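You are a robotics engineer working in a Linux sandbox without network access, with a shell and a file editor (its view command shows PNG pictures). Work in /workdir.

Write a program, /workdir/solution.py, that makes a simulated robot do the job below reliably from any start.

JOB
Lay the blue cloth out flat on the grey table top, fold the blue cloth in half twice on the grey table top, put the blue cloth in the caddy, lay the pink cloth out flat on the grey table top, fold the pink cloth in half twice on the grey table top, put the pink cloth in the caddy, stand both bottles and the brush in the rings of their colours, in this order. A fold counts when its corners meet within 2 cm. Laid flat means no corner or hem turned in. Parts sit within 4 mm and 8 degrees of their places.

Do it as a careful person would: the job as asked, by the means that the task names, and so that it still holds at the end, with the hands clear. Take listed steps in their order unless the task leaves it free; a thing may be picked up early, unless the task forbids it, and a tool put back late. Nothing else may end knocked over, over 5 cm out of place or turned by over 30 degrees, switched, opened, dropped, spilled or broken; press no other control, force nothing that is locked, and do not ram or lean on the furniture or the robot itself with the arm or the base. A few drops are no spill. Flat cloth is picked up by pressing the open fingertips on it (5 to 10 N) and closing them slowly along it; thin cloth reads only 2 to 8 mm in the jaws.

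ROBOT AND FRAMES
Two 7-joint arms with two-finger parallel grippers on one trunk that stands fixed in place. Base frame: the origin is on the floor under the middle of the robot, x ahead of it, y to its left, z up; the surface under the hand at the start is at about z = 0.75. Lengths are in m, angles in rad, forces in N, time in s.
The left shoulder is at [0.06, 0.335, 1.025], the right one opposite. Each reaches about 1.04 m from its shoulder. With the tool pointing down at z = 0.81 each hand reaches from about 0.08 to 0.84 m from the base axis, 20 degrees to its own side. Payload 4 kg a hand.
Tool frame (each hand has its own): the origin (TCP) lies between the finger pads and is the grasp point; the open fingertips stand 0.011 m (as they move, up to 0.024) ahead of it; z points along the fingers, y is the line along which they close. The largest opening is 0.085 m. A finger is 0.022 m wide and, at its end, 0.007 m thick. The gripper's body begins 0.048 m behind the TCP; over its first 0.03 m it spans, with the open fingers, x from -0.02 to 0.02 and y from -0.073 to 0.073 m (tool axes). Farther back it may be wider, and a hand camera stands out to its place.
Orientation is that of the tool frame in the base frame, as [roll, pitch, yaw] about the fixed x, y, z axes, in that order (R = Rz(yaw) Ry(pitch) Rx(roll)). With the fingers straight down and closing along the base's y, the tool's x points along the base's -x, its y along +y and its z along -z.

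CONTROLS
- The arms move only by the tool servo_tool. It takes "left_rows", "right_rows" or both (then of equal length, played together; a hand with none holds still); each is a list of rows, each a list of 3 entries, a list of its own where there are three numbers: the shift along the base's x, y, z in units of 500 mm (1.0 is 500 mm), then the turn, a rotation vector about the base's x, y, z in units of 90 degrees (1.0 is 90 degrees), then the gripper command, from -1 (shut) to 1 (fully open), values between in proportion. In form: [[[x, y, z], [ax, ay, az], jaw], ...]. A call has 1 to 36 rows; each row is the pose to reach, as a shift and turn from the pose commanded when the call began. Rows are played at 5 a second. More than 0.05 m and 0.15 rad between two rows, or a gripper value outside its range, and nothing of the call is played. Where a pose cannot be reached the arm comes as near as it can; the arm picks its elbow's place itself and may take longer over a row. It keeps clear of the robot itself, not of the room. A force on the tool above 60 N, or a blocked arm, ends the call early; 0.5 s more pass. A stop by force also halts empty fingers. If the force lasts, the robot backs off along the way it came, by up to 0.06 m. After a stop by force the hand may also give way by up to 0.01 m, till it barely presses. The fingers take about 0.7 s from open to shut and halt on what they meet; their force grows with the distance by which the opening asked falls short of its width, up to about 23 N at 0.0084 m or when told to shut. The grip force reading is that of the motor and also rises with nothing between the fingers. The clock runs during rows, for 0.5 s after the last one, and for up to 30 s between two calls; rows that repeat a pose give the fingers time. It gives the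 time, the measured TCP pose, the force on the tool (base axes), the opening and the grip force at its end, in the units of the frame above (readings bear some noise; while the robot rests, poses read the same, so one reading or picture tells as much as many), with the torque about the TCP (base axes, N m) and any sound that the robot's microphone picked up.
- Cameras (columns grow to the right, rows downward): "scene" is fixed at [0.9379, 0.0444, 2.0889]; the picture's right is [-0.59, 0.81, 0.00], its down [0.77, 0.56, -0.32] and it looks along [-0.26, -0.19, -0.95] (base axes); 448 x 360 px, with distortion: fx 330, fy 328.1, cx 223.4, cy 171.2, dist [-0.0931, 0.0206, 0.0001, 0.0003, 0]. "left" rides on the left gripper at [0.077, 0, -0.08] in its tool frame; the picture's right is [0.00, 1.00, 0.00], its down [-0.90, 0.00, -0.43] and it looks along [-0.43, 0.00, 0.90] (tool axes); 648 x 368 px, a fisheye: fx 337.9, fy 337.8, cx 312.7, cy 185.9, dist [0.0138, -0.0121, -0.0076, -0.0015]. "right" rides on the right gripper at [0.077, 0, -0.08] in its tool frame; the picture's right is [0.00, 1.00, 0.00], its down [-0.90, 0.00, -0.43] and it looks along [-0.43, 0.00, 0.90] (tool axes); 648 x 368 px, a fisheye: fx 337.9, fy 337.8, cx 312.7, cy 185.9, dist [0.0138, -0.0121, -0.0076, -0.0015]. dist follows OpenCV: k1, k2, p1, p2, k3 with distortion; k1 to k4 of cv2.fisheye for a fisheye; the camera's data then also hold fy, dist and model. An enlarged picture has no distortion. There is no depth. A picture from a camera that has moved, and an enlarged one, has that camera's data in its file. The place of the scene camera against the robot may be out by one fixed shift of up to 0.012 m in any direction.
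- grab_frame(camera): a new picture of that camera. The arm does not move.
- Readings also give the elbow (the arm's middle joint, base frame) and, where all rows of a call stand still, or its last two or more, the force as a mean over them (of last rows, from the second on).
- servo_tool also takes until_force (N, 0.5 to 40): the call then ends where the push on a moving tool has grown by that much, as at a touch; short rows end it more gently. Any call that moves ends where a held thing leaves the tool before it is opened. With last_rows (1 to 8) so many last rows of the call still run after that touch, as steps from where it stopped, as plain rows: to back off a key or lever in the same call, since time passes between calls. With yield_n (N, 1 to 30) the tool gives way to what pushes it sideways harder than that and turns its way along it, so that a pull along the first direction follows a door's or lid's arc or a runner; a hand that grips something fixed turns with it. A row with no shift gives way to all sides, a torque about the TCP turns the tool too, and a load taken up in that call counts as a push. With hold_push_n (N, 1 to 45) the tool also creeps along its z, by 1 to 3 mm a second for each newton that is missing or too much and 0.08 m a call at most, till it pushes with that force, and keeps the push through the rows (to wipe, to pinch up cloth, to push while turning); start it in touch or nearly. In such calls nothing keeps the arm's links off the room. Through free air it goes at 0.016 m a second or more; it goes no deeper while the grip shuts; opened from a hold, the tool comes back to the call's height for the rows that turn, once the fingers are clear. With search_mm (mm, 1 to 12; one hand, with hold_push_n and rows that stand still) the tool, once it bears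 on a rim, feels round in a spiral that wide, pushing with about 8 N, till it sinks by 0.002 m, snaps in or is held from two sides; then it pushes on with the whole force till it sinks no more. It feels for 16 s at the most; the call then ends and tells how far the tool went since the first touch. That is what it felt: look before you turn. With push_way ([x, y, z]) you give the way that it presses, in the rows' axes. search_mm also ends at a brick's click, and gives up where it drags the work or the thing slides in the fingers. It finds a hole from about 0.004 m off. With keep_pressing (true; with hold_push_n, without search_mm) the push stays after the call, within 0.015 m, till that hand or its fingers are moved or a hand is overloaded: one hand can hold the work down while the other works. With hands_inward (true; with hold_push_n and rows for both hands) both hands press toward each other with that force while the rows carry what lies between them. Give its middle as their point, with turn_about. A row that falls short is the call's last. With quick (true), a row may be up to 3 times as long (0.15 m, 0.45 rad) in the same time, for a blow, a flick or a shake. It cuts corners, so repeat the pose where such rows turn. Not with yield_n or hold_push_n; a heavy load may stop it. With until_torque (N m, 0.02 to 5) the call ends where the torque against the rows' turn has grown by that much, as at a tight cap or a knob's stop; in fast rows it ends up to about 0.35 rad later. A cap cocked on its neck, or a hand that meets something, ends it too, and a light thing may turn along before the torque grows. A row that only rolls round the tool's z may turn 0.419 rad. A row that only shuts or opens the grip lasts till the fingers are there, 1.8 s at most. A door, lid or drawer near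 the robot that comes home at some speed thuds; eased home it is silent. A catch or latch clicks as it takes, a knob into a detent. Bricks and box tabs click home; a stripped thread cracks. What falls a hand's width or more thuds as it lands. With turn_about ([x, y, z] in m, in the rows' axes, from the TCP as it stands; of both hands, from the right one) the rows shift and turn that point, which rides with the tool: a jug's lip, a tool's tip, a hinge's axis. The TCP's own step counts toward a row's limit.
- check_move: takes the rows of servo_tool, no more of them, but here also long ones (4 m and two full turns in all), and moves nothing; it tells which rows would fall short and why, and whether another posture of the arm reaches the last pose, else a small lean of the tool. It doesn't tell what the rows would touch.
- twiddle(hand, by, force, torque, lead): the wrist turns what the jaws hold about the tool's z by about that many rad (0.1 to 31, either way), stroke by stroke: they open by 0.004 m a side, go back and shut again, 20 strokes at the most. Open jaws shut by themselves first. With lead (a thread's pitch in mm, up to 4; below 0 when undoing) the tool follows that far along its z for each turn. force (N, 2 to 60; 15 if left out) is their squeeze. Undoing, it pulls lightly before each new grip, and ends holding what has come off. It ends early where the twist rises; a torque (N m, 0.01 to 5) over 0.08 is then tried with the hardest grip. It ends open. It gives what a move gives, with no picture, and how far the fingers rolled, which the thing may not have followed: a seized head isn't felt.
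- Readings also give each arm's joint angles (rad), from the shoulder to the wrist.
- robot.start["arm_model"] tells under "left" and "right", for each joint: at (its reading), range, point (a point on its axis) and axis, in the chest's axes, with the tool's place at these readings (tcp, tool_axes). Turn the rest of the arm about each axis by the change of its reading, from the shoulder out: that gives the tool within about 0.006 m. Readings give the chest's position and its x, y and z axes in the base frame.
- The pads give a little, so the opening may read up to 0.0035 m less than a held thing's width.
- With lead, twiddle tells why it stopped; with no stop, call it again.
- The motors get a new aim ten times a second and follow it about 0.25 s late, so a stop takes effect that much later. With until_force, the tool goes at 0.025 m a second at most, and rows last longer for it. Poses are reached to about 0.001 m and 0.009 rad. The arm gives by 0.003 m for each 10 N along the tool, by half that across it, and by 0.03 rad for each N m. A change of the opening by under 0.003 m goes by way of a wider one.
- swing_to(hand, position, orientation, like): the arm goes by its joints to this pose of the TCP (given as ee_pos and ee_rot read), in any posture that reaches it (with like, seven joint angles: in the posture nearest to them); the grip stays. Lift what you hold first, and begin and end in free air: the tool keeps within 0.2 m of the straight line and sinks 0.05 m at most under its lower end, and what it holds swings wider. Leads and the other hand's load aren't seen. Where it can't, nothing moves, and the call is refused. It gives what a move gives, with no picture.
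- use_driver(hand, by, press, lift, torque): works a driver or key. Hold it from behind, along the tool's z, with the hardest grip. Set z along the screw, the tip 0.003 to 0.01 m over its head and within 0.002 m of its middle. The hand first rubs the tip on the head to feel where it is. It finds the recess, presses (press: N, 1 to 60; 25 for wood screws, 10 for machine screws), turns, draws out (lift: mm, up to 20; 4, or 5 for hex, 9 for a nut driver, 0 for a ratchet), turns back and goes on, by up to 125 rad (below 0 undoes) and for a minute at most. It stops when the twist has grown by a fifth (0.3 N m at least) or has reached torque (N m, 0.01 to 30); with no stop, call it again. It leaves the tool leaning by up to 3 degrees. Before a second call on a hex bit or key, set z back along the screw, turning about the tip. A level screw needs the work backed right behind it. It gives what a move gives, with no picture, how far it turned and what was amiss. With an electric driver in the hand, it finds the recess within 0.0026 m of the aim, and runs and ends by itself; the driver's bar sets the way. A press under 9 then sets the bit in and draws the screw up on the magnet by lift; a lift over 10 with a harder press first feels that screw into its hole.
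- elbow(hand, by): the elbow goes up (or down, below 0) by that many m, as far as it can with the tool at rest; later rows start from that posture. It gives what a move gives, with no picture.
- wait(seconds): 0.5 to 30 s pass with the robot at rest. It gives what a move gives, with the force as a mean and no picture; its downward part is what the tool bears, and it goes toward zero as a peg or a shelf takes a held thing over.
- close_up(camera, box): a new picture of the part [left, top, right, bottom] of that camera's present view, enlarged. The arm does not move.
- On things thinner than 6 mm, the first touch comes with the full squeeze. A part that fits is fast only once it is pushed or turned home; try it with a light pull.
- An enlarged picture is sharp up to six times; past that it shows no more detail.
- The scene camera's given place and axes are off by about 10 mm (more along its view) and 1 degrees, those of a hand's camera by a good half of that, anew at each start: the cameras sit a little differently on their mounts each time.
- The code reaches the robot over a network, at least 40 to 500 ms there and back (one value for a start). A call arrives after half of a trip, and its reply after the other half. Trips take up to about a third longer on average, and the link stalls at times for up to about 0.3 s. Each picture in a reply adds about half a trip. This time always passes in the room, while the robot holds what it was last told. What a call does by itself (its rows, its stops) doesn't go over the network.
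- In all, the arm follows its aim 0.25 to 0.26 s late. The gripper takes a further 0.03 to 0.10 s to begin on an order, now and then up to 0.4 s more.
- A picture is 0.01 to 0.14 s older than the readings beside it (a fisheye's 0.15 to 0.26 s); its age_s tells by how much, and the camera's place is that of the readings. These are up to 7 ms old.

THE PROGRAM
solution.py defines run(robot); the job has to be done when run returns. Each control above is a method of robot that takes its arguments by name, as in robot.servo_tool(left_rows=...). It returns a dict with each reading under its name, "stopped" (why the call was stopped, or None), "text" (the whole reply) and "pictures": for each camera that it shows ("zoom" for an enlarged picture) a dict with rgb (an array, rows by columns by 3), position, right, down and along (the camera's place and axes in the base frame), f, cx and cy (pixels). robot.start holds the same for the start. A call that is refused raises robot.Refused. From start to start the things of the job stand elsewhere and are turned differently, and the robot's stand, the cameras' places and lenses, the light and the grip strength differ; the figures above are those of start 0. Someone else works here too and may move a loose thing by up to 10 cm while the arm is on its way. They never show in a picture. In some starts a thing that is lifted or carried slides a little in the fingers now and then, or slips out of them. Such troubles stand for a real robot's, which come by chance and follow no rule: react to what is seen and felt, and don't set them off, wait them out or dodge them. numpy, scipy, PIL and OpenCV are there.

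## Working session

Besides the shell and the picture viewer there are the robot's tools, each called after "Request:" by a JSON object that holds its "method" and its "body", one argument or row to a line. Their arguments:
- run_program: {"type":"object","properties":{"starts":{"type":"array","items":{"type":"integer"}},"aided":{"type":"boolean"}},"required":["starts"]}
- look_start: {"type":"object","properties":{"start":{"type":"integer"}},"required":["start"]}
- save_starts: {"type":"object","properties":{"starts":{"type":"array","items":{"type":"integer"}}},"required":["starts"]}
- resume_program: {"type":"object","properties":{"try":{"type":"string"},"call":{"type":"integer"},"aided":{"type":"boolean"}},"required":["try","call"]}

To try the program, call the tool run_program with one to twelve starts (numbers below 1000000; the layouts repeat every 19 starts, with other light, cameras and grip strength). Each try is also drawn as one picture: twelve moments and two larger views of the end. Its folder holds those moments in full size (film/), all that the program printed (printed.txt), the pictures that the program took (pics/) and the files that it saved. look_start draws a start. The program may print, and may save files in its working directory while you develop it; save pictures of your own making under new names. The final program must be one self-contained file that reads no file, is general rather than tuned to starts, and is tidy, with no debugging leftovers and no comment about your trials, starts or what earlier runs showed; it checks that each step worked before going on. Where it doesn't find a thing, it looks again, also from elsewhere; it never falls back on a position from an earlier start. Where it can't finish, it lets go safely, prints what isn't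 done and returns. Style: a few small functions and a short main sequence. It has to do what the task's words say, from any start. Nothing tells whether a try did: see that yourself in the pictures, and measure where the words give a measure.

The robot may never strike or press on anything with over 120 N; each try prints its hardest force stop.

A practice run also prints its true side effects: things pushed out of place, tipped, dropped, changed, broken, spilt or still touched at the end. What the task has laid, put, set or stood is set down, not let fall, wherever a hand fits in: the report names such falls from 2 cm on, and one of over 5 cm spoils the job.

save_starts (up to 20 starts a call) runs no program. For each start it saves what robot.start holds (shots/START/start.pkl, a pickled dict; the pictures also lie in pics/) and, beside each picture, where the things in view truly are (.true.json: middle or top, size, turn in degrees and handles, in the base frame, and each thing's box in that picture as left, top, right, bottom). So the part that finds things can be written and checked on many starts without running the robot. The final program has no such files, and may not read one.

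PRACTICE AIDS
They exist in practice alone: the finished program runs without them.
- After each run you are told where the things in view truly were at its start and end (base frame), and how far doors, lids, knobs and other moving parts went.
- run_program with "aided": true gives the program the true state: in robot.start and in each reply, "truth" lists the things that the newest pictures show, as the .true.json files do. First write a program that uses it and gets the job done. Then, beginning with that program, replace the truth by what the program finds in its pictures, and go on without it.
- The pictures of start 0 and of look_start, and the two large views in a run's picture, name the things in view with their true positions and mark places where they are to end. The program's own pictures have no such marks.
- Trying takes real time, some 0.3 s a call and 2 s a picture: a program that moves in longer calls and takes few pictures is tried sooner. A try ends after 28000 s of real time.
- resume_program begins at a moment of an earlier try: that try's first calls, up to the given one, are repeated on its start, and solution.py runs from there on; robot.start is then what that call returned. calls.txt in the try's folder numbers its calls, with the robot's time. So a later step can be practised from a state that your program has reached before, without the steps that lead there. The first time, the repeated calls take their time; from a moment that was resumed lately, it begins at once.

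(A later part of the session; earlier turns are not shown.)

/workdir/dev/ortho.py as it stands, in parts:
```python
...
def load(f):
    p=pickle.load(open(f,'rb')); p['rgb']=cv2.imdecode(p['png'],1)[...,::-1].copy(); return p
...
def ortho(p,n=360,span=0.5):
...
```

View /workdir/pics/m.png

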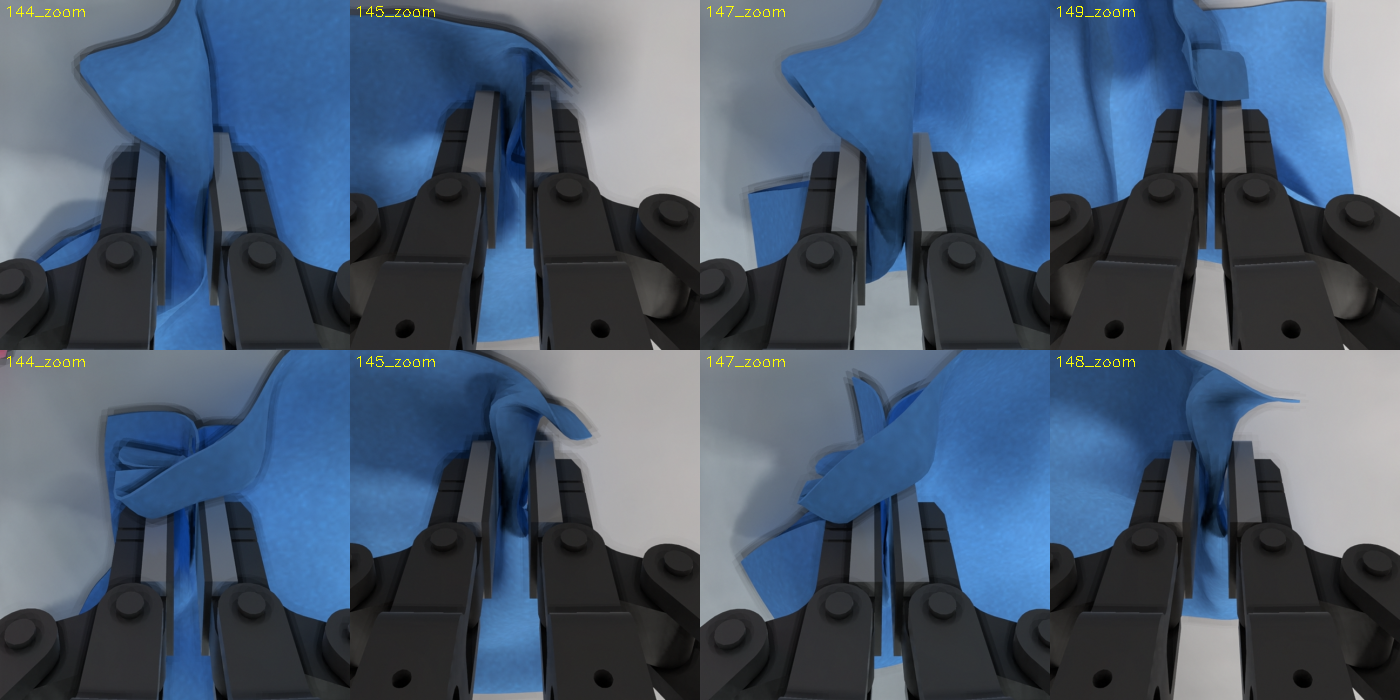

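```bash
cd /workdir; cat > dev/a_core.py <<'EOF'
"""Flattens, folds and stows two cloths, then stands two bottles and a brush in their rings.

A pose is [x, y, z, yaw, tip toward x, tip toward y, opening], its angles in degrees.
"""
import itertools

import cv2
import numpy as np
from scipy.ndimage import gaussian_filter1d, minimum_filter1d
from scipy.optimize import least_squares, minimize
from scipy.spatial.transform import Rotation

TABLE = 0.75
OPEN = 0.085
HANDS = ("left", "right")
SIDE = {"left": 1, "right": -1}
OTHER = {"left": "right", "right": "left"}
SHOULDER = {hand: np.array([0.06, 0.335 * SIDE[hand], 1.025]) for hand in HANDS}
ARM_LENGTH, HAND_LENGTH = 0.71, 0.31
X, Y, Z = np.eye(3)
BRISK = dict(speed=0.35, spin=16, quick=True)


class Unfinished(Exception):
    """A step of the job could not be done."""


# ---------------------------------------------------------------- geometry

def norm(v):
    return np.linalg.norm(v, axis=-1)


def unit(v):
    return np.asarray(v, float) / (norm(v)[..., None] + 1e-12)


def across(v):
    return np.array([-v[1], v[0]])


def heading(degrees):
    return np.array([np.cos(np.radians(degrees)), np.sin(np.radians(degrees))])


def bearing(v):
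    return np.degrees(np.arctan2(v[1], v[0]))


def nearest(angle, to, period=360):
    return to + (angle - to + period / 2) % period - period / 2


def at(xy, height):
    return np.array([xy[0], xy[1], TABLE + height])


def attitude(yaw, tip_x=0.0, tip_y=0.0):
    """Fingers down, then tipped; at yaw 0 they close along y and the camera is on the robot's side."""
    return (Rotation.from_rotvec([tip_y, -tip_x, 0], degrees=True)
            * Rotation.from_euler("ZY", [yaw, 180], degrees=True))


def make_pose(xy, height, yaw, tip=(0, 0), opening=0.0):
    return np.array([*at(xy, height), yaw, *tip, opening])


def changed(pose, shift=(0, 0), rise=0.0, opening=None):
    return np.array([*(pose[:2] + shift), pose[2] + rise, *pose[3:6], pose[6] if opening is None else opening])


def outward(hand, xy):
    return unit(np.asarray(xy[:2]) - SHOULDER[hand][:2])


def in_reach(hand, pose):
    return norm(pose[:3] - HAND_LENGTH * attitude(*pose[3:6]).apply(Z) - SHOULDER[hand]) < ARM_LENGTH


def first_in_reach(hand, poses):
    return next((pose for pose in poses if in_reach(hand, pose)), None)


def reaching(hand, pose):
    """The pose with the fingers tipped away from the shoulder as far as it takes to reach it."""
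    poses = [pose + [0, 0, 0, 0, *(tip * outward(hand, pose)), 0] for tip in range(0, 70, 3)]
    return next((pose for pose in poses if in_reach(hand, pose)), poses[-1])


def wrist_yaw(hand, xy, yaw):
    """The same yaw, counted within the wrist's range at that place; None if it is outside."""
    middle = bearing(outward(hand, xy)) + 160 * SIDE[hand]
    yaw = nearest(yaw, middle)
    return yaw if abs(yaw - middle) < 162 else None


# ---------------------------------------------------------------- the robot

class Rig:
    """The robot, with the commanded pose of each hand and the measured error of each camera mount."""

    def __init__(self, robot):
        self.robot, self.reply = robot, robot.start
        self.pose, self.mount = {}, {}
        for hand in HANDS:
            yaw = SIDE[hand] * (160 - np.degrees(self.reply[hand + "_joint angles"][6]))
            self.read_pose(hand, yaw, min(OPEN, self.width(hand)))

    def width(self, hand):
        return self.reply[hand + "_width"]

    def measured(self, hand):
        return np.array(self.reply[hand + "_ee_pos"]), Rotation.from_euler("xyz", self.reply[hand + "_ee_rot"])

    def read_pose(self, hand, near_yaw, opening):
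        place, turn = self.measured(hand)
        fingers = turn.apply(Z)
        tip = unit(fingers[:2]) * np.degrees(np.arccos(np.clip(-fingers[2], -1, 1)))
        yaw = bearing((attitude(0) * attitude(0, *tip).inv() * turn).apply(-X))
        self.pose[hand] = np.array([*place, nearest(yaw, near_yaw), *tip, opening])

    def miss(self, hand, pose):
        """How far the hand is from a pose, a turn counted over a lever of 0.13 m."""
        place, turn = self.measured(hand)
        return max(norm(place - pose[:3]), 0.13 * (turn * attitude(*pose[3:6]).inv()).magnitude())

    def rows(self, paths):
        def row(start, pose):
            turn = (attitude(*pose[3:6]) * attitude(*start[3:6]).inv()).as_rotvec()
            jaw = float(np.clip(2 * pose[6] / OPEN - 1, -1, 1))
            return [((pose[:3] - start[:3]) / 0.5).tolist(), (turn / (np.pi / 2)).tolist(), jaw]
        return {hand + "_rows": [row(self.pose[hand], pose) for pose in path] for hand, path in paths.items()}

    def sampled(self, paths, speed, spin):
        paths = {hand: np.vstack([self.pose[hand], *path]) for hand, path in paths.items()}
        legs = np.array([np.diff(path, axis=0) for path in paths.values()])
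        counts = np.maximum(norm(legs[..., :3]) * 5 / speed, norm(legs[..., 3:6]) / spin).max(axis=0)
        knots = np.r_[0, np.cumsum(np.maximum(1, np.ceil(counts)))]
        return {hand: np.array([np.interp(np.arange(1, knots[-1] + 1), knots, c) for c in path.T]).T
                for hand, path in paths.items()}

    def move(self, paths, speed=0.22, spin=7, **options):
        """Takes one hand or both through their lists of poses; tells whether they arrived."""
        paths = self.sampled(paths, speed, spin)
        for first in range(0, max(map(len, paths.values())), 36):
            part = {hand: path[first:first + 36] for hand, path in paths.items()}
            self.reply = self.robot.servo_tool(**self.rows(part), **options)
            for hand, path in part.items():
                self.pose[hand] = path[-1]
                if self.reply["stopped"] or self.miss(hand, path[-1]) > 0.0035:
                    self.read_pose(hand, path[-1, 3], path[-1, 6])
            if self.reply["stopped"]:
                return False
        return all(self.miss(hand, path[-1]) < 0.012 for hand, path in paths.items())

    def wait(self, seconds):
        self.reply = self.robot.wait(seconds=seconds)

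    def picture(self, camera, box=None):
        reply = self.robot.close_up(camera=camera, box=box) if box else self.robot.grab_frame(camera=camera)
        return remounted(reply["pictures"]["zoom" if box else camera], self.mount.get(camera, np.zeros(6)))


def rest_pose(hand):
    return make_pose((0.5, 0.31 * SIDE[hand]), 0.3, 110 * SIDE[hand], opening=OPEN)


def rest(rig, hands=HANDS):
    """Takes the hands up and aside; an arm whose joints have wound up is swung back to a plain posture."""
    paths = {h: [changed(rig.pose[h], rise=max(0, TABLE + 0.15 - rig.pose[h][2])), rest_pose(h)]
             for h in hands if rig.miss(h, rest_pose(h)) > 0.02}
    if paths:
        rig.move(paths, **BRISK)
    for hand in hands:
        pose, joints = rest_pose(hand), np.array(rig.reply[hand + "_joint angles"])
        if rig.miss(hand, pose) > 0.02 or joints[1] < 0.1 or np.abs(joints[[0, 2, 4]]).max() > 1.7:
            rig.reply = rig.robot.swing_to(
                hand=hand, position=pose[:3].tolist(), orientation=attitude(*pose[3:6]).as_euler("xyz").tolist(),
                like=[0, 0.4, 0, 1.4, 0, 1.35, 1.2])
            rig.read_pose(hand, pose[3], OPEN)
EOF
cat > dev/b_see.py <<'EOF'


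# ---------------------------------------------------------------- cameras

CAMERA_ON_TOOL = np.array([0.077, 0.0, -0.08])
WIDE, NARROW = [130, 30, 496, 230], [170, 20, 456, 240]
# Hue, its tolerance and the least saturation, in OpenCV's units.
COLOURS = {"blue": (106, 9, 95), "pink": (169, 9, 50),
           "teal": (86, 9, 110), "red": (0, 7, 110), "yellow": (23, 9, 110)}


def axes(pic):
    return np.array([pic["right"], pic["down"], pic["along"]])


def remounted(pic, error):
    """The picture with its camera shifted and turned by the error of the mount."""
    right, down, along = Rotation.from_rotvec(error[3:]).as_matrix().T @ axes(pic)
    return dict(pic, position=pic["position"] + error[:3] @ axes(pic), right=right, down=down, along=along)


def lens(pic):
    matrix = np.array([[pic["f"], 0, pic["cx"]], [0, pic.get("fy", pic["f"]), pic["cy"]], [0, 0, 1]])
    return cv2.fisheye if pic.get("model") == "fisheye" else cv2, matrix, np.array(pic.get("dist", [0.0] * 4))


def rays(pic, pixels):
    model, matrix, dist = lens(pic)
    flat = model.undistortPoints(np.asarray(pixels, float).reshape(-1, 1, 2), matrix, dist).reshape(-1, 2)
    return unit(flat @ axes(pic)[:2] + pic["along"])


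def on_plane(pic, pixels, height):
    way = rays(pic, pixels)
    return (pic["position"] + way * (TABLE + height - pic["position"][2]) / np.minimum(way[:, 2:], -0.01))[:, :2]


def colour_mask(pic, colour):
    """Pixels of that colour, after the cast that the grey things show is taken out."""
    rgb = cv2.GaussianBlur(pic["rgb"], (0, 0), 0.8)
    grey = cv2.inRange(cv2.cvtColor(rgb, cv2.COLOR_RGB2HSV), (0, 0, 50), (180, 80, 245))
    cast = np.array(cv2.mean(rgb, grey)[:3]) + 1
    hsv = cv2.cvtColor((rgb * (cast.min() / cast)).astype(np.uint8), cv2.COLOR_RGB2HSV).astype(int)
    hue, tolerance, saturation = COLOURS[colour]
    near = np.abs((hsv[..., 0] - hue + 90) % 180 - 90) <= tolerance
    return (near & (hsv[..., 1] >= saturation) & (hsv[..., 2] >= 18)).astype(np.uint8)


def view(rig, hand, xy, distance=0.42, yaw=90, slant=(0, 0), box=WIDE):
    """A hand camera's picture of a place on the table, from as nearly above as the arm reaches."""
    def pose(extra):
        tip = slant + extra * outward(hand, xy) - 15 * heading(yaw * SIDE[hand])
        gaze = attitude(yaw * SIDE[hand], *tip).apply(CAMERA_ON_TOOL + distance * np.array([-0.259, 0, 0.966]))
        return np.array([*(at(xy, 0) - gaze), yaw * SIDE[hand], *tip, OPEN])
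    poses = [pose(extra) for extra in range(0, 46, 3)]
    rest(rig, [OTHER[hand]])
    goal = next((p for p in poses if in_reach(hand, p)), poses[-1])
    clear = changed(rig.pose[hand], rise=max(0, min(goal[2], TABLE + 0.18) - rig.pose[hand][2]))
    rig.move({hand: [clear, goal, goal, goal, goal]}, **BRISK)
    return rig.picture(hand, box)


def features(pic):
    grey = cv2.createCLAHE(4.0, (8, 8)).apply(cv2.cvtColor(pic["rgb"], cv2.COLOR_RGB2GRAY))
    points, codes = cv2.SIFT_create(4000, contrastThreshold=0.01).detectAndCompute(grey, None)
    return np.array([point.pt for point in points]), codes


def matches(first, second):
    pairs = [a for a, b in cv2.BFMatcher().knnMatch(first[1], second[1], 2) if a.distance < 0.75 * b.distance]
    return first[0][[m.queryIdx for m in pairs]], second[0][[m.trainIdx for m in pairs]]


def calibrate(rig, hand, xy):
    """Finds the mount error with which four views of the cloth's weave at xy agree."""
    views = ((30, 0.3, (20, 0)), (80, 0.24, (0, -10 * SIDE[hand])), (130, 0.36, (0, 0)), (200, 0.27, (-8, 0)))
    pics = [view(rig, hand, xy, distance, yaw, slant, NARROW) for yaw, distance, slant in views]
    found = [features(pic) for pic in pics]
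    pairs = [(i, j, *matches(found[i], found[j])) for i, j in itertools.combinations(range(len(pics)), 2)]

    def gaps(error):
        true = [remounted(pic, error) for pic in pics]
        return np.concatenate([0.05 * error] + [
            unit(np.cross(rays(true[i], a), rays(true[j], b))) @ (true[i]["position"] - true[j]["position"])
            for i, j, a, b in pairs if len(a)])
    error = np.zeros(6)
    for scale in (0.003, 0.0005):
        error = least_squares(gaps, error, loss="cauchy", f_scale=scale).x
    if np.sum(np.abs(gaps(error)) < 0.0005) > 100 and norm(error[:3]) < 0.02 and norm(error[3:]) < 0.035:
        rig.mount[hand] = error
EOF
cat > dev/c_cloth.py <<'EOF'


# ---------------------------------------------------------------- seeing cloth

CLOTH = 0.26  # side of a cloth
STEP = 0.002  # spacing of the points of an outline


def area(outline):
    return cv2.contourArea(outline.astype(np.float32))


def middle(outline):
    return (outline.min(axis=0) + outline.max(axis=0)) / 2


def depth_in(outline, xy):
    return cv2.pointPolygonTest(outline.astype(np.float32), (float(xy[0]), float(xy[1])), True)


def cloth_outline(pic, colour, height=0.003):
    """The cloth's outline on the table, anticlockwise, and whether all of it is in the picture."""
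    mask = cv2.morphologyEx(colour_mask(pic, colour), cv2.MORPH_CLOSE, np.ones((3, 3)))
    mask = cv2.morphologyEx(mask, cv2.MORPH_OPEN, np.ones((3, 3)))
    blobs = cv2.findContours(mask, cv2.RETR_EXTERNAL, cv2.CHAIN_APPROX_NONE)[0]
    if not blobs:
        return None, False
    pixels = max(blobs, key=cv2.contourArea)[:, 0]
    points = on_plane(pic, gaussian_filter1d(pixels.astype(float), 1.0, axis=0, mode="wrap"), height)
    if area(points) < 0.003:
        return None, False
    run = np.r_[0, np.cumsum(norm(np.diff(points, axis=0)))]
    outline = np.array([np.interp(np.arange(0, run[-1], STEP), run, c) for c in points.T]).T
    return outline, pixels.min() > 0 and (pixels < np.array(mask.shape[::-1]) - 1).all()


def locate_cloth(rig, colour):
    """Roughly where the cloth lies, by the scene camera or else by looking about with the hands."""
    rest(rig)
    outline, _ = cloth_outline(rig.picture("scene"), colour, 0.015)
    for hand, xy in (("left", (0.55, 0.25)), ("right", (0.55, 0.0)), ("right", (0.55, -0.3))):
        if outline is None:
            view(rig, hand, xy)
            outline, _ = cloth_outline(rig.picture(hand), colour, 0.015)
    if outline is None:
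        raise Unfinished(f"the {colour} cloth is not to be seen")
    return middle(outline)


def see_cloth(rig, colour, xy, hand="right"):
    """The outline of the cloth, which is expected near xy."""
    for _ in range(4):
        style = dict(yaw=20, slant=(10, 12), distance=0.36) if hand == "left" else {}
        outline, whole = cloth_outline(view(rig, hand, xy, **style), colour)
        if whole and norm(middle(outline) - xy) < 0.08:
            return outline
        xy = locate_cloth(rig, colour) if outline is None else middle(outline)
    raise Unfinished(f"there is no clear view of the {colour} cloth")


def tips(outline):
    """The outline's points: their index, and how much each looks like a corner of the cloth (0 to 1)."""
    def angles(reach):
        back, ahead = (np.roll(outline, k, axis=0) - outline for k in (reach, -reach))
        return (bearing(back.T) - bearing(ahead.T)) % 360
    fine, plain, broad = angles(4), angles(9), angles(22)
    found = np.flatnonzero((plain == minimum_filter1d(plain, 17, mode="wrap")) & (plain < 145))
    unlike = (np.maximum(0, fine - 105) / 35) ** 2 + ((plain - 88) / 40) ** 2 + ((broad - 88) / 35) ** 2
    return [(i, 1 / (1 + unlike[i])) for i in found]


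def fit_box(outline):
    """Corners of the four straight sides that fit the outline: near right, far right, far left, near left."""
    centre, size, angle = cv2.minAreaRect(outline.astype(np.float32))
    ways = [heading(nearest(angle, 0, 90) + turn) for turn in (180, 270, 0, 90)]
    lines = []
    for way in ways:
        out, along = (outline - centre) @ way, (outline - centre) @ across(way)
        side = (out > 0) & (np.abs(along) < 0.8 * np.abs(along).max())
        if side.sum() < 2:
            side = out > 0
        dx, dy, x, y = cv2.fitLine(outline[side].astype(np.float32) * 1000, cv2.DIST_L1, 0, 0.01, 0.001).ravel()
        lines.append(np.cross([x / 1000, y / 1000, 1], [dx, dy, 0]))
    meets = np.cross(lines, np.roll(lines, -1, axis=0))
    return meets[:, :2] / (meets[:, 2:] + 1e-12)


def box_faults(outline, box):
    """The length of each side, the gap at each corner, and the outline's largest stray from the box."""
    sides = norm(box - np.roll(box, -1, axis=0))
    gaps = np.array([norm(outline - corner).min() for corner in box])
    return sides, gaps, max(abs(depth_in(box, point)) for point in outline)


# ---------------------------------------------------------------- handling cloth

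TOUCH = 0.024  # height of the TCP when the nearly shut fingertips touch the table
PINCH = 0.05  # opening with which a pinch begins


def holds_cloth(rig, hand):
    return rig.width(hand) > 0.0008


def grip_pose(hand, xy, back, leans, turned=False):
    """A pinch at xy across the direction `back`, the wrist leaning that way and the camera on that side."""
    yaw = wrist_yaw(hand, xy, bearing(back if turned else -back))
    if yaw is None:
        return None
    return first_in_reach(hand, [
        make_pose(xy + 0.012 * np.sin(np.radians(lean)) * back, TOUCH, yaw, -lean * back, PINCH) for lean in leans])


def pair_poses(left, right):
    """Pinches for both hands that close across the line between them, or None if the hands cannot."""
    gap, poses = norm(left - right), {}
    for hand, xy, back in (("left", left, unit(left - right)), ("right", right, unit(right - left))):
        least = np.interp(gap, (0.09, 0.16), (12, 4))
        pose = grip_pose(hand, xy, back, [*np.arange(least, 32, 4), *([0, -6, -12] if gap > 0.19 else [])])
        if pose is None and gap > 0.15:
            pose = grip_pose(hand, xy, back, np.arange(np.interp(gap, (0.15, 0.21), (20, 6)), 32, 4), turned=True)
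        if pose is None:
            return None
        poses[hand] = pose
    return poses


def pinch_spot(outline, tip, way):
    """Where to pinch near a tip, closing across `way`, so that the inner finger stands on cloth."""
    offsets = np.arange(-0.07, 0.071, STEP)
    for inset in (0.018, 0.024, 0.03, 0.036, 0.042):
        on = [s for s in offsets if depth_in(outline, tip + inset * way + s * across(way)) > 0]
        if len(on) * STEP > 0.038:
            break
    if not on:
        return tip + 0.02 * unit(middle(outline) - tip)
    offset = on[0] + 0.009 if abs(on[0]) < abs(on[-1]) else on[-1] - 0.009
    return tip + inset * way + offset * across(way)


def pinch(rig, poses, force=7, sweep=(0, 0)):
    """Presses the open fingertips down and shuts them while the hand shifts by `sweep`; gives the hands that hold."""
    rest(rig, [hand for hand in HANDS if hand not in poses])
    if not rig.move({h: [changed(pose, rise=0.1), changed(pose, rise=0.03)] for h, pose in poses.items()}, **BRISK):
        return []
    rig.move({h: [changed(pose, rise=0.002)] for h, pose in poses.items()}, speed=0.05)
    shares = [0, 0, *np.linspace(0, 1, 10), 1]
    rig.move({h: [changed(rig.pose[h], s * np.asarray(sweep), opening=(1 - s) * pose[6]) for s in shares]
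              for h, pose in poses.items()}, hold_push_n=force)
    rig.move({h: [changed(rig.pose[h], rise=0.03)] for h in poses}, speed=0.1)
    return [hand for hand in poses if holds_cloth(rig, hand)]


def let_go(rig, hands, way=(0, 0), wipe=0.045, opening=0.04):
    """Opens away from the cloth, and strokes the pinched hem out along `way` with the inner finger."""
    shifts = np.outer([opening / 2, opening / 2, opening / 2 + wipe], way)
    rig.move({h: [*(changed(rig.pose[h], shift, 0, opening) for shift in shifts),
                  changed(rig.pose[h], shifts[-1], 0.04, opening)] for h in hands}, speed=0.07)


def trail(rig, hand, start, end):
    """Lets the cloth hang from one hand, then draws it out on the table from start to end."""
    yaw = nearest(bearing(end - start) + 90, np.clip(rig.pose[hand][3] * SIDE[hand], 95, 190) * SIDE[hand], 180)
    top = reaching(hand, make_pose(start, 0.39, yaw, 25 * outward(hand, start)))
    up = reaching(hand, changed(rig.pose[hand], 0.25 * (start - rig.pose[hand][:2]), 0.22))
    way = unit(end - start)
    if rig.move({hand: [up, top]}, spin=12, quick=True):
        rig.move({hand: [reaching(hand, make_pose(end - 0.03 * way, 0.06, yaw)),
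                         reaching(hand, make_pose(end, TOUCH + 0.009, yaw))]}, speed=0.18)
    let_go(rig, [hand], way)


def spread(rig, place):
    """Lifts the cloth with both hands, pulls it taut and lays it down toward the robot."""
    yaws = {hand: nearest(90, rig.pose[hand][3] - bearing(rig.pose["left"] - rig.pose["right"]) + 90, 180)
            for hand in HANDS}

    def poses(gap, *stations):
        centre = place[1] + max(0, gap - 0.22) / 2
        leans = {h: 20 if abs(yaws[h]) < 180 and gap < 0.21 else 8 for h in HANDS}
        return {h: [reaching(h, make_pose((place[0] + x, centre + SIDE[h] * gap / 2), height, yaws[h],
                                          (tip, -leans[h] * SIDE[h]))) for x, height, tip in stations] for h in HANDS}

    def apart():
        return norm(rig.pose["left"][:2] - rig.pose["right"][:2])
    top, edge = (CLOTH / 2 + 0.09, CLOTH + 0.05, 35), -CLOTH / 2
    if rig.move(poses(apart(), (0.1, 0.24, 15), top)):
        if apart() < 0.16:
            rig.wait(0.5)
        rig.move(poses(1.36 * CLOTH, top), speed=0.025, until_force=3)
    held = [hand for hand in HANDS if holds_cloth(rig, hand)]
    if len(held) == 2:
        rig.move(poses(apart() - 0.006, (edge + 0.07, 0.05, 0), (edge + 0.03, TOUCH + 0.006, 0)), speed=0.18)
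        let_go(rig, HANDS, -X[:2])
        return []
    return held


def best_single(outline, hand, dice):
    """A pinch for one hand at the likeliest corner within its reach."""
    centre, choices = middle(outline), []
    for i, likeness in tips(outline):
        way = unit(outline[norm(outline - outline[i]) < 0.03].mean(axis=0) - outline[i])
        choices.append((likeness + 3 * norm(outline[i] - centre) + dice(), outline[i] + 0.02 * way, across(way)))
    choices.sort(key=lambda choice: -choice[0])
    for _, xy, back in choices + [(0, centre, -outward(hand, centre))]:
        back = -back if back @ outward(hand, xy) > 0 else back
        pose = grip_pose(hand, xy, back, range(0, 25, 4), turned=back[1] * SIDE[hand] > 0)
        if pose is not None:
            return {hand: pose}
    return None


def best_pair(outline, last, dice):
    """Pinches at the two tips likeliest to be neighbouring corners, other than those held last."""
    choices = []
    for (i, first), (j, second) in itertools.combinations(tips(outline), 2):
        gap = norm(outline[i] - outline[j])
        if gap > 0.14:
            straight = gap / (STEP * min(j - i, len(outline) - j + i))
            again = sum(norm(last - outline[k]).min() < 0.06 for k in (i, j)) if len(last) == 2 else 0
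            score = (first + second + 2 * straight + 1 / (1 + ((gap - 0.25) / 0.05) ** 2) - 0.2 * again ** 2 + dice())
            choices.append((score, *sorted((outline[i], outline[j]), key=lambda p: -p[1])))
    for _, left, right in sorted(choices, key=lambda choice: -choice[0]):
        way = unit(left - right)
        poses = pair_poses(pinch_spot(outline, left, -way), pinch_spot(outline, right, way))
        if poses:
            return poses
    return None


def fetch(rig, colour, start, end):
    """Takes the cloth from where it lies with the left hand and draws it out from start to end."""
    random = np.random.default_rng(0)
    xy = locate_cloth(rig, colour)
    for attempt in range(6):
        outline = see_cloth(rig, colour, xy, "left")
        xy, poses = middle(outline), best_single(outline, "left", lambda: random.normal(0, 0.2 * attempt))
        if poses and pinch(rig, poses):
            return trail(rig, "left", start, end)
    raise Unfinished(f"the {colour} cloth could not be picked up")


def is_flat(outline):
    sides, gaps, stray = box_faults(outline, fit_box(outline))
    return np.abs(sides - CLOTH).max() < 0.012 and gaps.max() < 0.007 and stray < 0.008


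def flatten(rig, colour, place):
    """Spreads the cloth again and again, by ever better corners, till it lies flat; gives its outline."""
    random, last = np.random.default_rng(int(rig.reply["time"])), []
    for attempt in range(ROUNDS):
        outline = see_cloth(rig, colour, place)
        if is_flat(outline):
            return outline

        def dice():
            return random.normal(0, min(0.3, 0.04 * attempt))
        poses = best_pair(outline, last, dice) or best_single(outline, "left", dice) or best_single(outline, "right", dice)
        if not poses:
            break
        held, last = pinch(rig, poses), []
        if len(held) == 2:
            held = spread(rig, place)
            last = [] if held else np.array([rig.pose[h][:2] + [0.035, 0] for h in HANDS])
        if held:
            rest(rig, [OTHER[held[0]]])
            trail(rig, held[0], place + [0, 0.03 - 0.14 * SIDE[held[0]]], place + [0, 0.03 + 0.12 * SIDE[held[0]]])
    raise Unfinished(f"the {colour} cloth does not lie flat")
EOF
cat > dev/debug.py <<'EOF'


# ---- practice only
import time, pickle, sys
LOG = open("log.txt", "w")
KEPT = []
def log(*a):
    print(*a, file=LOG, flush=True)
def truth(name, things=None):
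    return next((t for t in (things or KEPT[-1]["truth"] or []) if t["name"] == name), None)
def dump():
    pickle.dump(KEPT[-1], open("k%03d.pkl" % (len(KEPT) - 1), "wb"))
def fmt(v):
    if isinstance(v, Rig): return ""
    if isinstance(v, np.ndarray): return str(np.round(v, 4).tolist()) if v.size < 13 else "arr"
    if isinstance(v, dict): return "pic" if "rgb" in v else "{" + ", ".join(f"{k}: {fmt(x)}" for k, x in v.items()) + "}"
    if isinstance(v, (list, tuple)): return "(" + ", ".join(map(fmt, v)) + ")"
    if isinstance(v, float): return "%.4f" % v
    return "" if callable(v) else str(v)
class Spy:
    def __init__(self, robot):
        self.r, self.start, self.Refused, self.n, self.t0 = robot, robot.start, robot.Refused, 0, time.time()
    def __getattr__(self, name):
        def call(**k):
            r = getattr(self.r, name)(**k); self.n += 1; self.last = r
            if name in ("swing_to", "elbow"): log("  SWING", k)
            for line in r["text"].split("\n"):
                if "sound" in line or "heard" in line or "thud" in line: log("  SOUND", line)
            return r
        return call
_move, _picture = Rig.move, Rig.picture
def move(self, paths, *a, **k):
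    ok = _move(self, paths, *a, **k)
    for h, p in paths.items():
        log("   #%d t=%.0f w%.0f" % (self.robot.n, self.reply["time"], time.time() - self.robot.t0), sys._getframe(1).f_code.co_name, h, "%.3f %.3f %.3f %.0f %.0f %.0f %.3f" % tuple(p[-1]), "miss %.0f" % (1000 * self.miss(h, p[-1])), "w", self.width(h), "F", self.reply[h + "_wrist_force"], "q", *np.round(self.reply[h + "_joint angles"], 1), "elb %.2f" % self.reply[h + "_elbow"][1], "" if ok else "NOTOK", (self.reply["stopped"] or "")[8:80])
    return ok
def picture(self, camera, box=None):
    pic = _picture(self, camera, box)
    if KEPT: KEPT[-1] = None
    KEPT.append({**{k: v for k, v in pic.items() if k != "rgb"}, "camera": camera, "truth": self.robot.last.get("truth"), "png": cv2.imencode(".jpg", pic["rgb"][..., ::-1], [cv2.IMWRITE_JPEG_QUALITY, 97, cv2.IMWRITE_JPEG_SAMPLING_FACTOR, cv2.IMWRITE_JPEG_SAMPLING_FACTOR_444])[1], "call": self.robot.n, "by": [sys._getframe(i).f_code.co_name for i in (1, 2, 3)]})
    log("   #%d pic" % self.robot.n, len(KEPT) - 1, camera); dump()
    return pic
Rig.move, Rig.picture = move, picture
def trace(name, after=None):
    f = globals().get(name)
    if f is None: return
    def g(*a, **k):
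        r = f(*a, **k)
        log(name, fmt(a), "->", fmt(r))
        if after: after(a, r)
        return r
    globals()[name] = g
def after_see(a, r):
    t = truth(a[1] + " cloth") or {}
    KEPT[-1].update(centre=middle(r), colour=a[1]); dump()
    log("SEEN k%03d #%d t=%.0f %s cover %.2f" % (len(KEPT) - 1, a[0].robot.n, a[0].reply["time"], a[1], area(r) / 0.26 ** 2), [np.round(np.array(v) * 1000).astype(int).tolist() for v in box_faults(r, fit_box(r))], t.get("own_corners"), t.get("lies_open"), t.get("top_z"))
def after_pinch(a, r):
    log("WIDTHS", [a[0].width(h) for h in a[1]])
    if KEPT: KEPT[-1].setdefault("marks", []).extend(p[:2] for p in a[1].values()); KEPT[-1]["note"] = " ".join("%s%.1f" % (h[0], 1000 * a[0].width(h)) for h in a[1]); dump()
trace("see_cloth", after_see); trace("pinch", after_pinch); trace("calibrate", lambda a, r: log("MOUNT", fmt(a[0].mount)))
for _n in ("spread", "locate_cloth"): trace(_n)
_run = run
def run(robot):
    _run(Spy(robot))
EOF
cat > dev/e7.py <<'EOF'

ROUNDS = 6
def run(robot):
    rig = Rig(robot)
    caddy = np.array(truth("caddy", robot.start["truth"])["top"][:2])
    place = np.array([max(0.53, caddy[0] - 0.04), caddy[1] + 0.29])
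    fetch(rig, "pink", place + [0.03, -0.13], place + [0.03, 0.13])
    calibrate(rig, "right", middle(see_cloth(rig, "pink", place)))
    try:
        flatten(rig, "pink", place)
        print("flat")
    except Unfinished as e:
        print(e)
EOF
cat > dev/sheet.py <<'EOF'
import sys; sys.path.insert(0,'/workdir/dev')
from ortho import *
cols,n=int(sys.argv[1]),int(sys.argv[2]); ims=[]; span=float(os.environ.get('SPAN',0.45))
for d in sys.argv[3:]:
    for f in sorted(glob.glob(d+'/k*.pkl')) if os.path.isdir(d) else [d]:
        p=load(f)
        if 'centre' not in p and os.path.isdir(d): continue
        m=ortho(p,n,span); cv2.putText(m,f.split('start')[-1][:-4]+' '+p.get('note',''),(3,12),0,0.42,(0,255,0),1); ims.append(m)
    if os.environ.get('BREAK'): ims+=[ims[0]*0]*(-len(ims)%cols)
ims+=[ims[0]*0]*(-len(ims)%cols)
cv2.imwrite('/workdir/pics/m.png',np.vstack([np.hstack(ims[i:i+cols]) for i in range(0,len(ims),cols)]))
EOF
cat dev/[abc]_*.py dev/e7.py dev/debug.py > solution.py; cd /tmp; python3 -c "
import sys; sys.path[:0]=['/workdir','/workdir/dev']
from solution import *
from ortho import load
for f,c in (('004_start1/k010','pink'),('004_start5/k011','blue'),('005_start5/k003','blue'),('005_start5/k011','blue')):
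    o,w=cloth_outline(load('/workdir/runs/'+f+'.pkl'),c); print(w,[(np.round(o[i],2).tolist(),round(l,2)) for i,l in tips(o)]); print(fmt(best_pair(o,[],lambda:0)),fmt(best_single(o,'left',lambda:0)),fmt(fit_box(o)),fmt(box_faults(o,fit_box(o))))
"
```

```text
True [([0.66, 0.21], np.float64(0.4)), ([0.63, 0.22], np.float64(0.47)), ([0.55, -0.0], np.float64(0.35)), ([0.62, -0.06], np.float64(0.15)), ([0.67, -0.06], np.float64(0.7)), ([0.67, 0.18], np.float64(0.2))]
{left: [0.6574, 0.1881, 0.774, 270.3227, 0.0225, -3.9999, 0.05], right: [0.6587, -0.0415, 0.774, -269.6773, -0.0225, 3.9999, 0.05]} {left: [0.653, -0.0453, 0.774, 49.0413, -0.0, -0.0, 0.05]} [[0.5467, -0.0066], [0.6691, -0.0843], [0.6673, 0.2171], [0.5724, 0.1683]] ([0.145, 0.3014, 0.1068, 0.1767], [0.004, 0.0242, 0.0126, 0.0006], 0.0206)
True [([0.44, 0.3], np.float64(0.68)), ([0.41, 0.29], np.float64(0.31)), ([0.36, -0.0], np.float64(0.89)), ([0.47, 0.05], np.float64(0.49)), ([0.46, 0.26], np.float64(0.13))]
{left: [0.4359, 0.2806, 0.774, 276.3917, 0.4453, -3.9751, 0.05], right: [0.4595, 0.0698, 0.774, -263.6083, -0.4453, 3.9751, 0.05]} {left: [0.3645, 0.0142, 0.774, 157.3545, -0.0, 0.0, 0.05]} [[0.292, -0.0331], [0.4701, 0.056], [0.4609, 0.3557], [0.3679, 0.1996]] ([0.1991, 0.2999, 0.1817, 0.2448], [0.0697, 0.0011, 0.0575, 0.0], 0.0314)
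True [([0.56, -0.12], np.float64(0.97)), ([0.58, 0.04], np.float64(0.1)), ([0.59, 0.1], np.float64(0.83)), ([0.41, 0.13], np.float64(0.12)), ([0.35, 0.12], np.float64(0.51)), ([0.37, -0.11], np.float64(0.42))]
{left: [0.579, 0.0862, 0.774, 261.4676, -0.5935, -3.9557, 0.05], right: [0.5502, -0.1057, 0.774, -278.5324, 0.5935, 3.9557, 0.05]} {left: [0.5453, -0.1095, 0.774, 42.4263, -0.0, -0.0, 0.05]} [[0.3673, -0.0678], [0.5483, -0.164], [0.5851, 0.1099], [0.3599, 0.1292]] ([0.205, 0.2764, 0.226, 0.1971], [0.0006, 0.0396, 0.0055, 0.0084], 0.0372)
True [([0.66, -0.07], np.float64(0.82)), ([0.64, 0.19], np.float64(0.7)), ([0.39, 0.16], np.float64(0.72)), ([0.41, -0.09], np.float64(0.99))]
{left: [0.6461, -0.0579, 0.774, 185.9802, 0.0, 0.0, 0.05], right: [0.4305, -0.0805, 0.774, 5.9802, 3.9782, 0.4167, 0.05]} {left: [0.4271, -0.0759, 0.774, 140.4363, -0.0, 0.0, 0.05]} [[0.4146, -0.0935], [0.6682, -0.0675], [0.6418, 0.1906], [0.3918, 0.1592]] ([0.2549, 0.2594, 0.252, 0.2537], [0.0014, 0.0041, 0.0014, 0.002], 0.0030)
```

```bash
cd /workdir; python3 - <<'EOF'
s=open('dev/c_cloth.py').read()
s=s.replace('''    mask = cv2.morphologyEx(mask, cv2.MORPH_OPEN, np.ones((3, 3)))\n''','')
s=s.replace('''            score = (first + second + 2 * straight + 1 / (1 + ((gap - 0.25) / 0.05) ** 2) - 0.2 * again ** 2 + dice())
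''','''            handy = abs(outline[i, 1] - outline[j, 1]) / gap
            score = (first + second + 2 * straight + 1 / (1 + ((gap - 0.25) / 0.05) ** 2)
                     + 0.25 * handy - 0.2 * again ** 2 + dice())
''')
open('dev/c_cloth.py','w').write(s)
EOF
cat dev/[abc]_*.py dev/e7.py dev/debug.py > solution.py
```

```text
(no output)
```

Request:
{"method": "run_program", "body": {
  "starts": [0,2,5,7,11,16],
  "aided": true
}}

```text
start 0: the program ran to its end; ended at 283 s after 95 calls; force stops 0; side effects: none; picture: runs/010_start0/film.png
truly, at the start (base frame, m): blue cloth middle [0.459, 0.261, 0.766], its own corners [[0.471, 0.272, 0.751], [0.48, 0.179, 0.751], [0.438, 0.265, 0.786], [0.472, 0.394, 0.752]], 31% lying open; grey table top top [0.75, -0.1, 0.75], turned 90.0 degrees; caddy top [0.572, -0.365, 0.754], turned -90.0 degrees; pink cloth middle [0.72, 0.175, 0.767], its own corners [[0.639, 0.203, 0.751], [0.68, 0.13, 0.751], [0.837, 0.171, 0.752], [0.807, 0.206, 0.754]], 22% lying open; spray bottle middle [0.379, -0.553, 0.81], turned 123.0 degrees; polish bottle middle [0.619, -0.582, 0.795], turned -88.0 degrees; dusting brush middle [0.44, -0.643, 0.798], turned -67.0 degrees; panel caddy middle [0.572, -0.388, 0.77], turned -90.0 degrees
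truly, at the end (base frame, m): blue cloth middle [0.459, 0.261, 0.766], its own corners [[0.471, 0.272, 0.751], [0.48, 0.179, 0.751], [0.438, 0.265, 0.786], [0.472, 0.394, 0.752]], 31% lying open; grey table top top [0.75, -0.1, 0.75], turned 90.0 degrees; caddy top [0.572, -0.365, 0.754], turned -90.0 degrees; pink cloth middle [0.538, -0.068, 0.752], its own corners [[0.663, -0.204, 0.751], [0.413, -0.198, 0.763], [0.408, 0.063, 0.753], [0.645, 0.04, 0.751]], 94% lying open; spray bottle middle [0.379, -0.553, 0.81], turned 123.0 degrees; polish bottle middle [0.619, -0.582, 0.795], turned -88.0 degrees; dusting brush middle [0.44, -0.643, 0.798], turned -67.0 degrees; panel caddy middle [0.572, -0.388, 0.77], turned -90.0 degrees
the pink cloth does not lie flat

start 2: the program ran to its end; ended at 242 s after 86 calls; force stops 0; side effects: none; picture: runs/010_start2/film.png
truly, at the start (base frame, m): blue cloth middle [0.361, 0.48, 0.768], its own corners [[0.378, 0.494, 0.751], [0.392, 0.423, 0.761], [0.373, 0.483, 0.801], [0.404, 0.559, 0.751]], 27% lying open; grey table top top [0.65, 0.1, 0.75], turned 90.0 degrees; caddy top [0.472, -0.165, 0.754], turned -90.0 degrees; pink cloth middle [0.599, 0.326, 0.767], its own corners [[0.555, 0.405, 0.751], [0.559, 0.308, 0.751], [0.698, 0.228, 0.751], [0.672, 0.368, 0.757]], 28% lying open; spray bottle middle [0.287, -0.34, 0.81], turned -95.0 degrees; polish bottle middle [0.52, -0.365, 0.795], turned 34.0 degrees; dusting brush middle [0.481, -0.429, 0.798], turned 127.0 degrees; panel caddy middle [0.472, -0.188, 0.77], turned -90.0 degrees
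truly, at the end (base frame, m): blue cloth middle [0.361, 0.48, 0.768], its own corners [[0.378, 0.494, 0.751], [0.392, 0.423, 0.761], [0.373, 0.483, 0.801], [0.404, 0.559, 0.751]], 27% lying open; grey table top top [0.65, 0.1, 0.75], turned 90.0 degrees; caddy top [0.472, -0.165, 0.754], turned -90.0 degrees; pink cloth middle [0.528, 0.143, 0.752], its own corners [[0.411, 0.0, 0.762], [0.664, 0.028, 0.751], [0.648, 0.284, 0.751], [0.393, 0.266, 0.762]], 94% lying open; spray bottle middle [0.287, -0.34, 0.81], turned -95.0 degrees; polish bottle middle [0.52, -0.365, 0.795], turned 34.0 degrees; dusting brush middle [0.481, -0.429, 0.798], turned 127.0 degrees; panel caddy middle [0.472, -0.188, 0.77], turned -90.0 degrees
the pink cloth does not lie flat

start 5: the program ran to its end; ended at 216 s after 78 calls; force stops 0; side effects: none; picture: runs/010_start5/film.png
truly, at the start (base frame, m): blue cloth middle [0.425, 0.339, 0.772], its own corners [[0.422, 0.344, 0.751], [0.38, 0.241, 0.751], [0.364, 0.308, 0.775], [0.488, 0.398, 0.751]], 26% lying open; grey table top top [0.7, 0.05, 0.75], turned 90.0 degrees; caddy top [0.522, -0.215, 0.754], turned -90.0 degrees; pink cloth middle [0.648, 0.31, 0.765], its own corners [[0.597, 0.372, 0.751], [0.613, 0.289, 0.751], [0.729, 0.2, 0.751], [0.736, 0.335, 0.757]], 29% lying open; spray bottle middle [0.369, -0.431, 0.81], turned 168.0 degrees; polish bottle middle [0.559, -0.424, 0.795], turned 92.0 degrees; dusting brush middle [0.443, -0.436, 0.798], turned -8.0 degrees; panel caddy middle [0.522, -0.238, 0.77], turned -90.0 degrees
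truly, at the end (base frame, m): blue cloth middle [0.425, 0.339, 0.772], its own corners [[0.422, 0.344, 0.751], [0.38, 0.241, 0.751], [0.364, 0.307, 0.775], [0.488, 0.398, 0.751]], 26% lying open; grey table top top [0.7, 0.05, 0.75], turned 90.0 degrees; caddy top [0.522, -0.215, 0.754], turned -90.0 degrees; pink cloth middle [0.533, 0.093, 0.752], its own corners [[0.407, -0.043, 0.761], [0.665, -0.024, 0.755], [0.657, 0.229, 0.763], [0.405, 0.214, 0.762]], 95% lying open; spray bottle middle [0.369, -0.431, 0.81], turned 168.0 degrees; polish bottle middle [0.559, -0.424, 0.795], turned 92.0 degrees; dusting brush middle [0.443, -0.436, 0.798], turned -8.0 degrees; panel caddy middle [0.522, -0.238, 0.77], turned -90.0 degrees
flat

start 7: the program ran to its end; ended at 253 s after 89 calls; force stops 0; side effects: none; picture: runs/010_start7/film.png
truly, at the start (base frame, m): blue cloth middle [0.349, 0.467, 0.768], its own corners [[0.352, 0.482, 0.751], [0.35, 0.39, 0.751], [0.322, 0.464, 0.79], [0.407, 0.59, 0.751]], 30% lying open; grey table top top [0.65, 0.1, 0.75], turned 90.0 degrees; caddy top [0.472, -0.165, 0.754], turned -90.0 degrees; pink cloth middle [0.603, 0.378, 0.769], its own corners [[0.514, 0.423, 0.751], [0.571, 0.344, 0.751], [0.729, 0.384, 0.751], [0.641, 0.407, 0.769]], 20% lying open; spray bottle middle [0.37, -0.355, 0.81], turned -87.0 degrees; polish bottle middle [0.556, -0.435, 0.795], turned -174.0 degrees; dusting brush middle [0.597, -0.361, 0.798], turned 16.0 degrees; panel caddy middle [0.472, -0.188, 0.77], turned -90.0 degrees
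truly, at the end (base frame, m): blue cloth middle [0.349, 0.467, 0.768], its own corners [[0.352, 0.482, 0.751], [0.35, 0.39, 0.751], [0.322, 0.464, 0.79], [0.407, 0.59, 0.751]], 30% lying open; grey table top top [0.65, 0.1, 0.75], turned 90.0 degrees; caddy top [0.472, -0.165, 0.754], turned -90.0 degrees; pink cloth middle [0.516, 0.136, 0.752], its own corners [[0.395, -0.003, 0.752], [0.387, 0.241, 0.751], [0.638, 0.277, 0.754], [0.65, 0.017, 0.751]], 93% lying open; spray bottle middle [0.37, -0.355, 0.81], turned -87.0 degrees; polish bottle middle [0.556, -0.435, 0.795], turned -174.0 degrees; dusting brush middle [0.597, -0.361, 0.798], turned 16.0 degrees; panel caddy middle [0.472, -0.188, 0.77], turned -90.0 degrees
the pink cloth does not lie flat

start 11: the program ran to its end; ended at 171 s after 59 calls; force stops 0; side effects: none; picture: runs/010_start11/film.png
truly, at the start (base frame, m): blue cloth middle [0.436, 0.144, 0.766], its own corners [[0.45, 0.117, 0.751], [0.409, 0.06, 0.751], [0.415, 0.149, 0.78], [0.508, 0.253, 0.751]], 31% lying open; grey table top top [0.7, -0.1, 0.75], turned 90.0 degrees; caddy top [0.522, -0.365, 0.754], turned -90.0 degrees; pink cloth middle [0.685, 0.169, 0.765], its own corners [[0.606, 0.187, 0.751], [0.673, 0.145, 0.751], [0.807, 0.158, 0.751], [0.749, 0.232, 0.756]], 26% lying open; spray bottle middle [0.375, -0.606, 0.81], turned 175.0 degrees; polish bottle middle [0.55, -0.559, 0.795], turned 77.0 degrees; dusting brush middle [0.482, -0.604, 0.798], turned -145.0 degrees
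truly, at the end (base frame, m): blue cloth middle [0.401, 0.156, 0.763], its own corners [[0.397, 0.116, 0.751], [0.319, 0.107, 0.751], [0.383, 0.173, 0.78], [0.521, 0.231, 0.751]], 32% lying open; grey table top top [0.7, -0.1, 0.75], turned 90.0 degrees; caddy top [0.522, -0.365, 0.754], turned -90.0 degrees; pink cloth middle [0.53, -0.077, 0.752], its own corners [[0.652, -0.214, 0.752], [0.667, 0.043, 0.752], [0.415, 0.064, 0.766], [0.397, -0.199, 0.762]], 95% lying open; spray bottle middle [0.375, -0.606, 0.81], turned 175.0 degrees; polish bottle middle [0.55, -0.559, 0.795], turned 77.0 degrees; dusting brush middle [0.482, -0.604, 0.798], turned -145.0 degrees; panel caddy middle [0.522, -0.388, 0.77], turned -90.0 degrees
flat

start 16: the program ran to its end; ended at 221 s after 87 calls; force stops 0; side effects: none; picture: runs/010_start16/film.png
truly, at the start (base frame, m): blue cloth middle [0.509, 0.434, 0.771], its own corners [[0.515, 0.445, 0.751], [0.514, 0.364, 0.754], [0.488, 0.458, 0.79], [0.587, 0.515, 0.751]], 27% lying open; grey table top top [0.8, 0.1, 0.75], turned 90.0 degrees; caddy top [0.622, -0.165, 0.754], turned -90.0 degrees; pink cloth middle [0.743, 0.467, 0.765], its own corners [[0.669, 0.495, 0.751], [0.732, 0.446, 0.751], [0.868, 0.435, 0.751], [0.806, 0.519, 0.753]], 26% lying open; spray bottle middle [0.497, -0.365, 0.81], turned -149.0 degrees; polish bottle middle [0.756, -0.383, 0.795], turned 154.0 degrees; dusting brush middle [0.596, -0.387, 0.798], turned 62.0 degrees; panel caddy middle [0.622, -0.188, 0.77], turned -90.0 degrees
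truly, at the end (base frame, m): blue cloth middle [0.509, 0.434, 0.771], its own corners [[0.515, 0.445, 0.751], [0.514, 0.364, 0.754], [0.488, 0.458, 0.79], [0.587, 0.515, 0.751]], 27% lying open; grey table top top [0.8, 0.1, 0.75], turned 90.0 degrees; caddy top [0.622, -0.165, 0.754], turned -90.0 degrees; pink cloth middle [0.617, 0.112, 0.758], its own corners [[0.595, -0.014, 0.751], [0.614, 0.106, 0.751], [0.583, 0.264, 0.763], [0.579, 0.189, 0.758]], 42% lying open; spray bottle middle [0.497, -0.365, 0.81], turned -149.0 degrees; polish bottle middle [0.756, -0.383, 0.795], turned 154.0 degrees; dusting brush middle [0.596, -0.387, 0.798], turned 62.0 degrees; panel caddy middle [0.622, -0.188, 0.77], turned -90.0 degrees
the pink cloth does not lie flat
```

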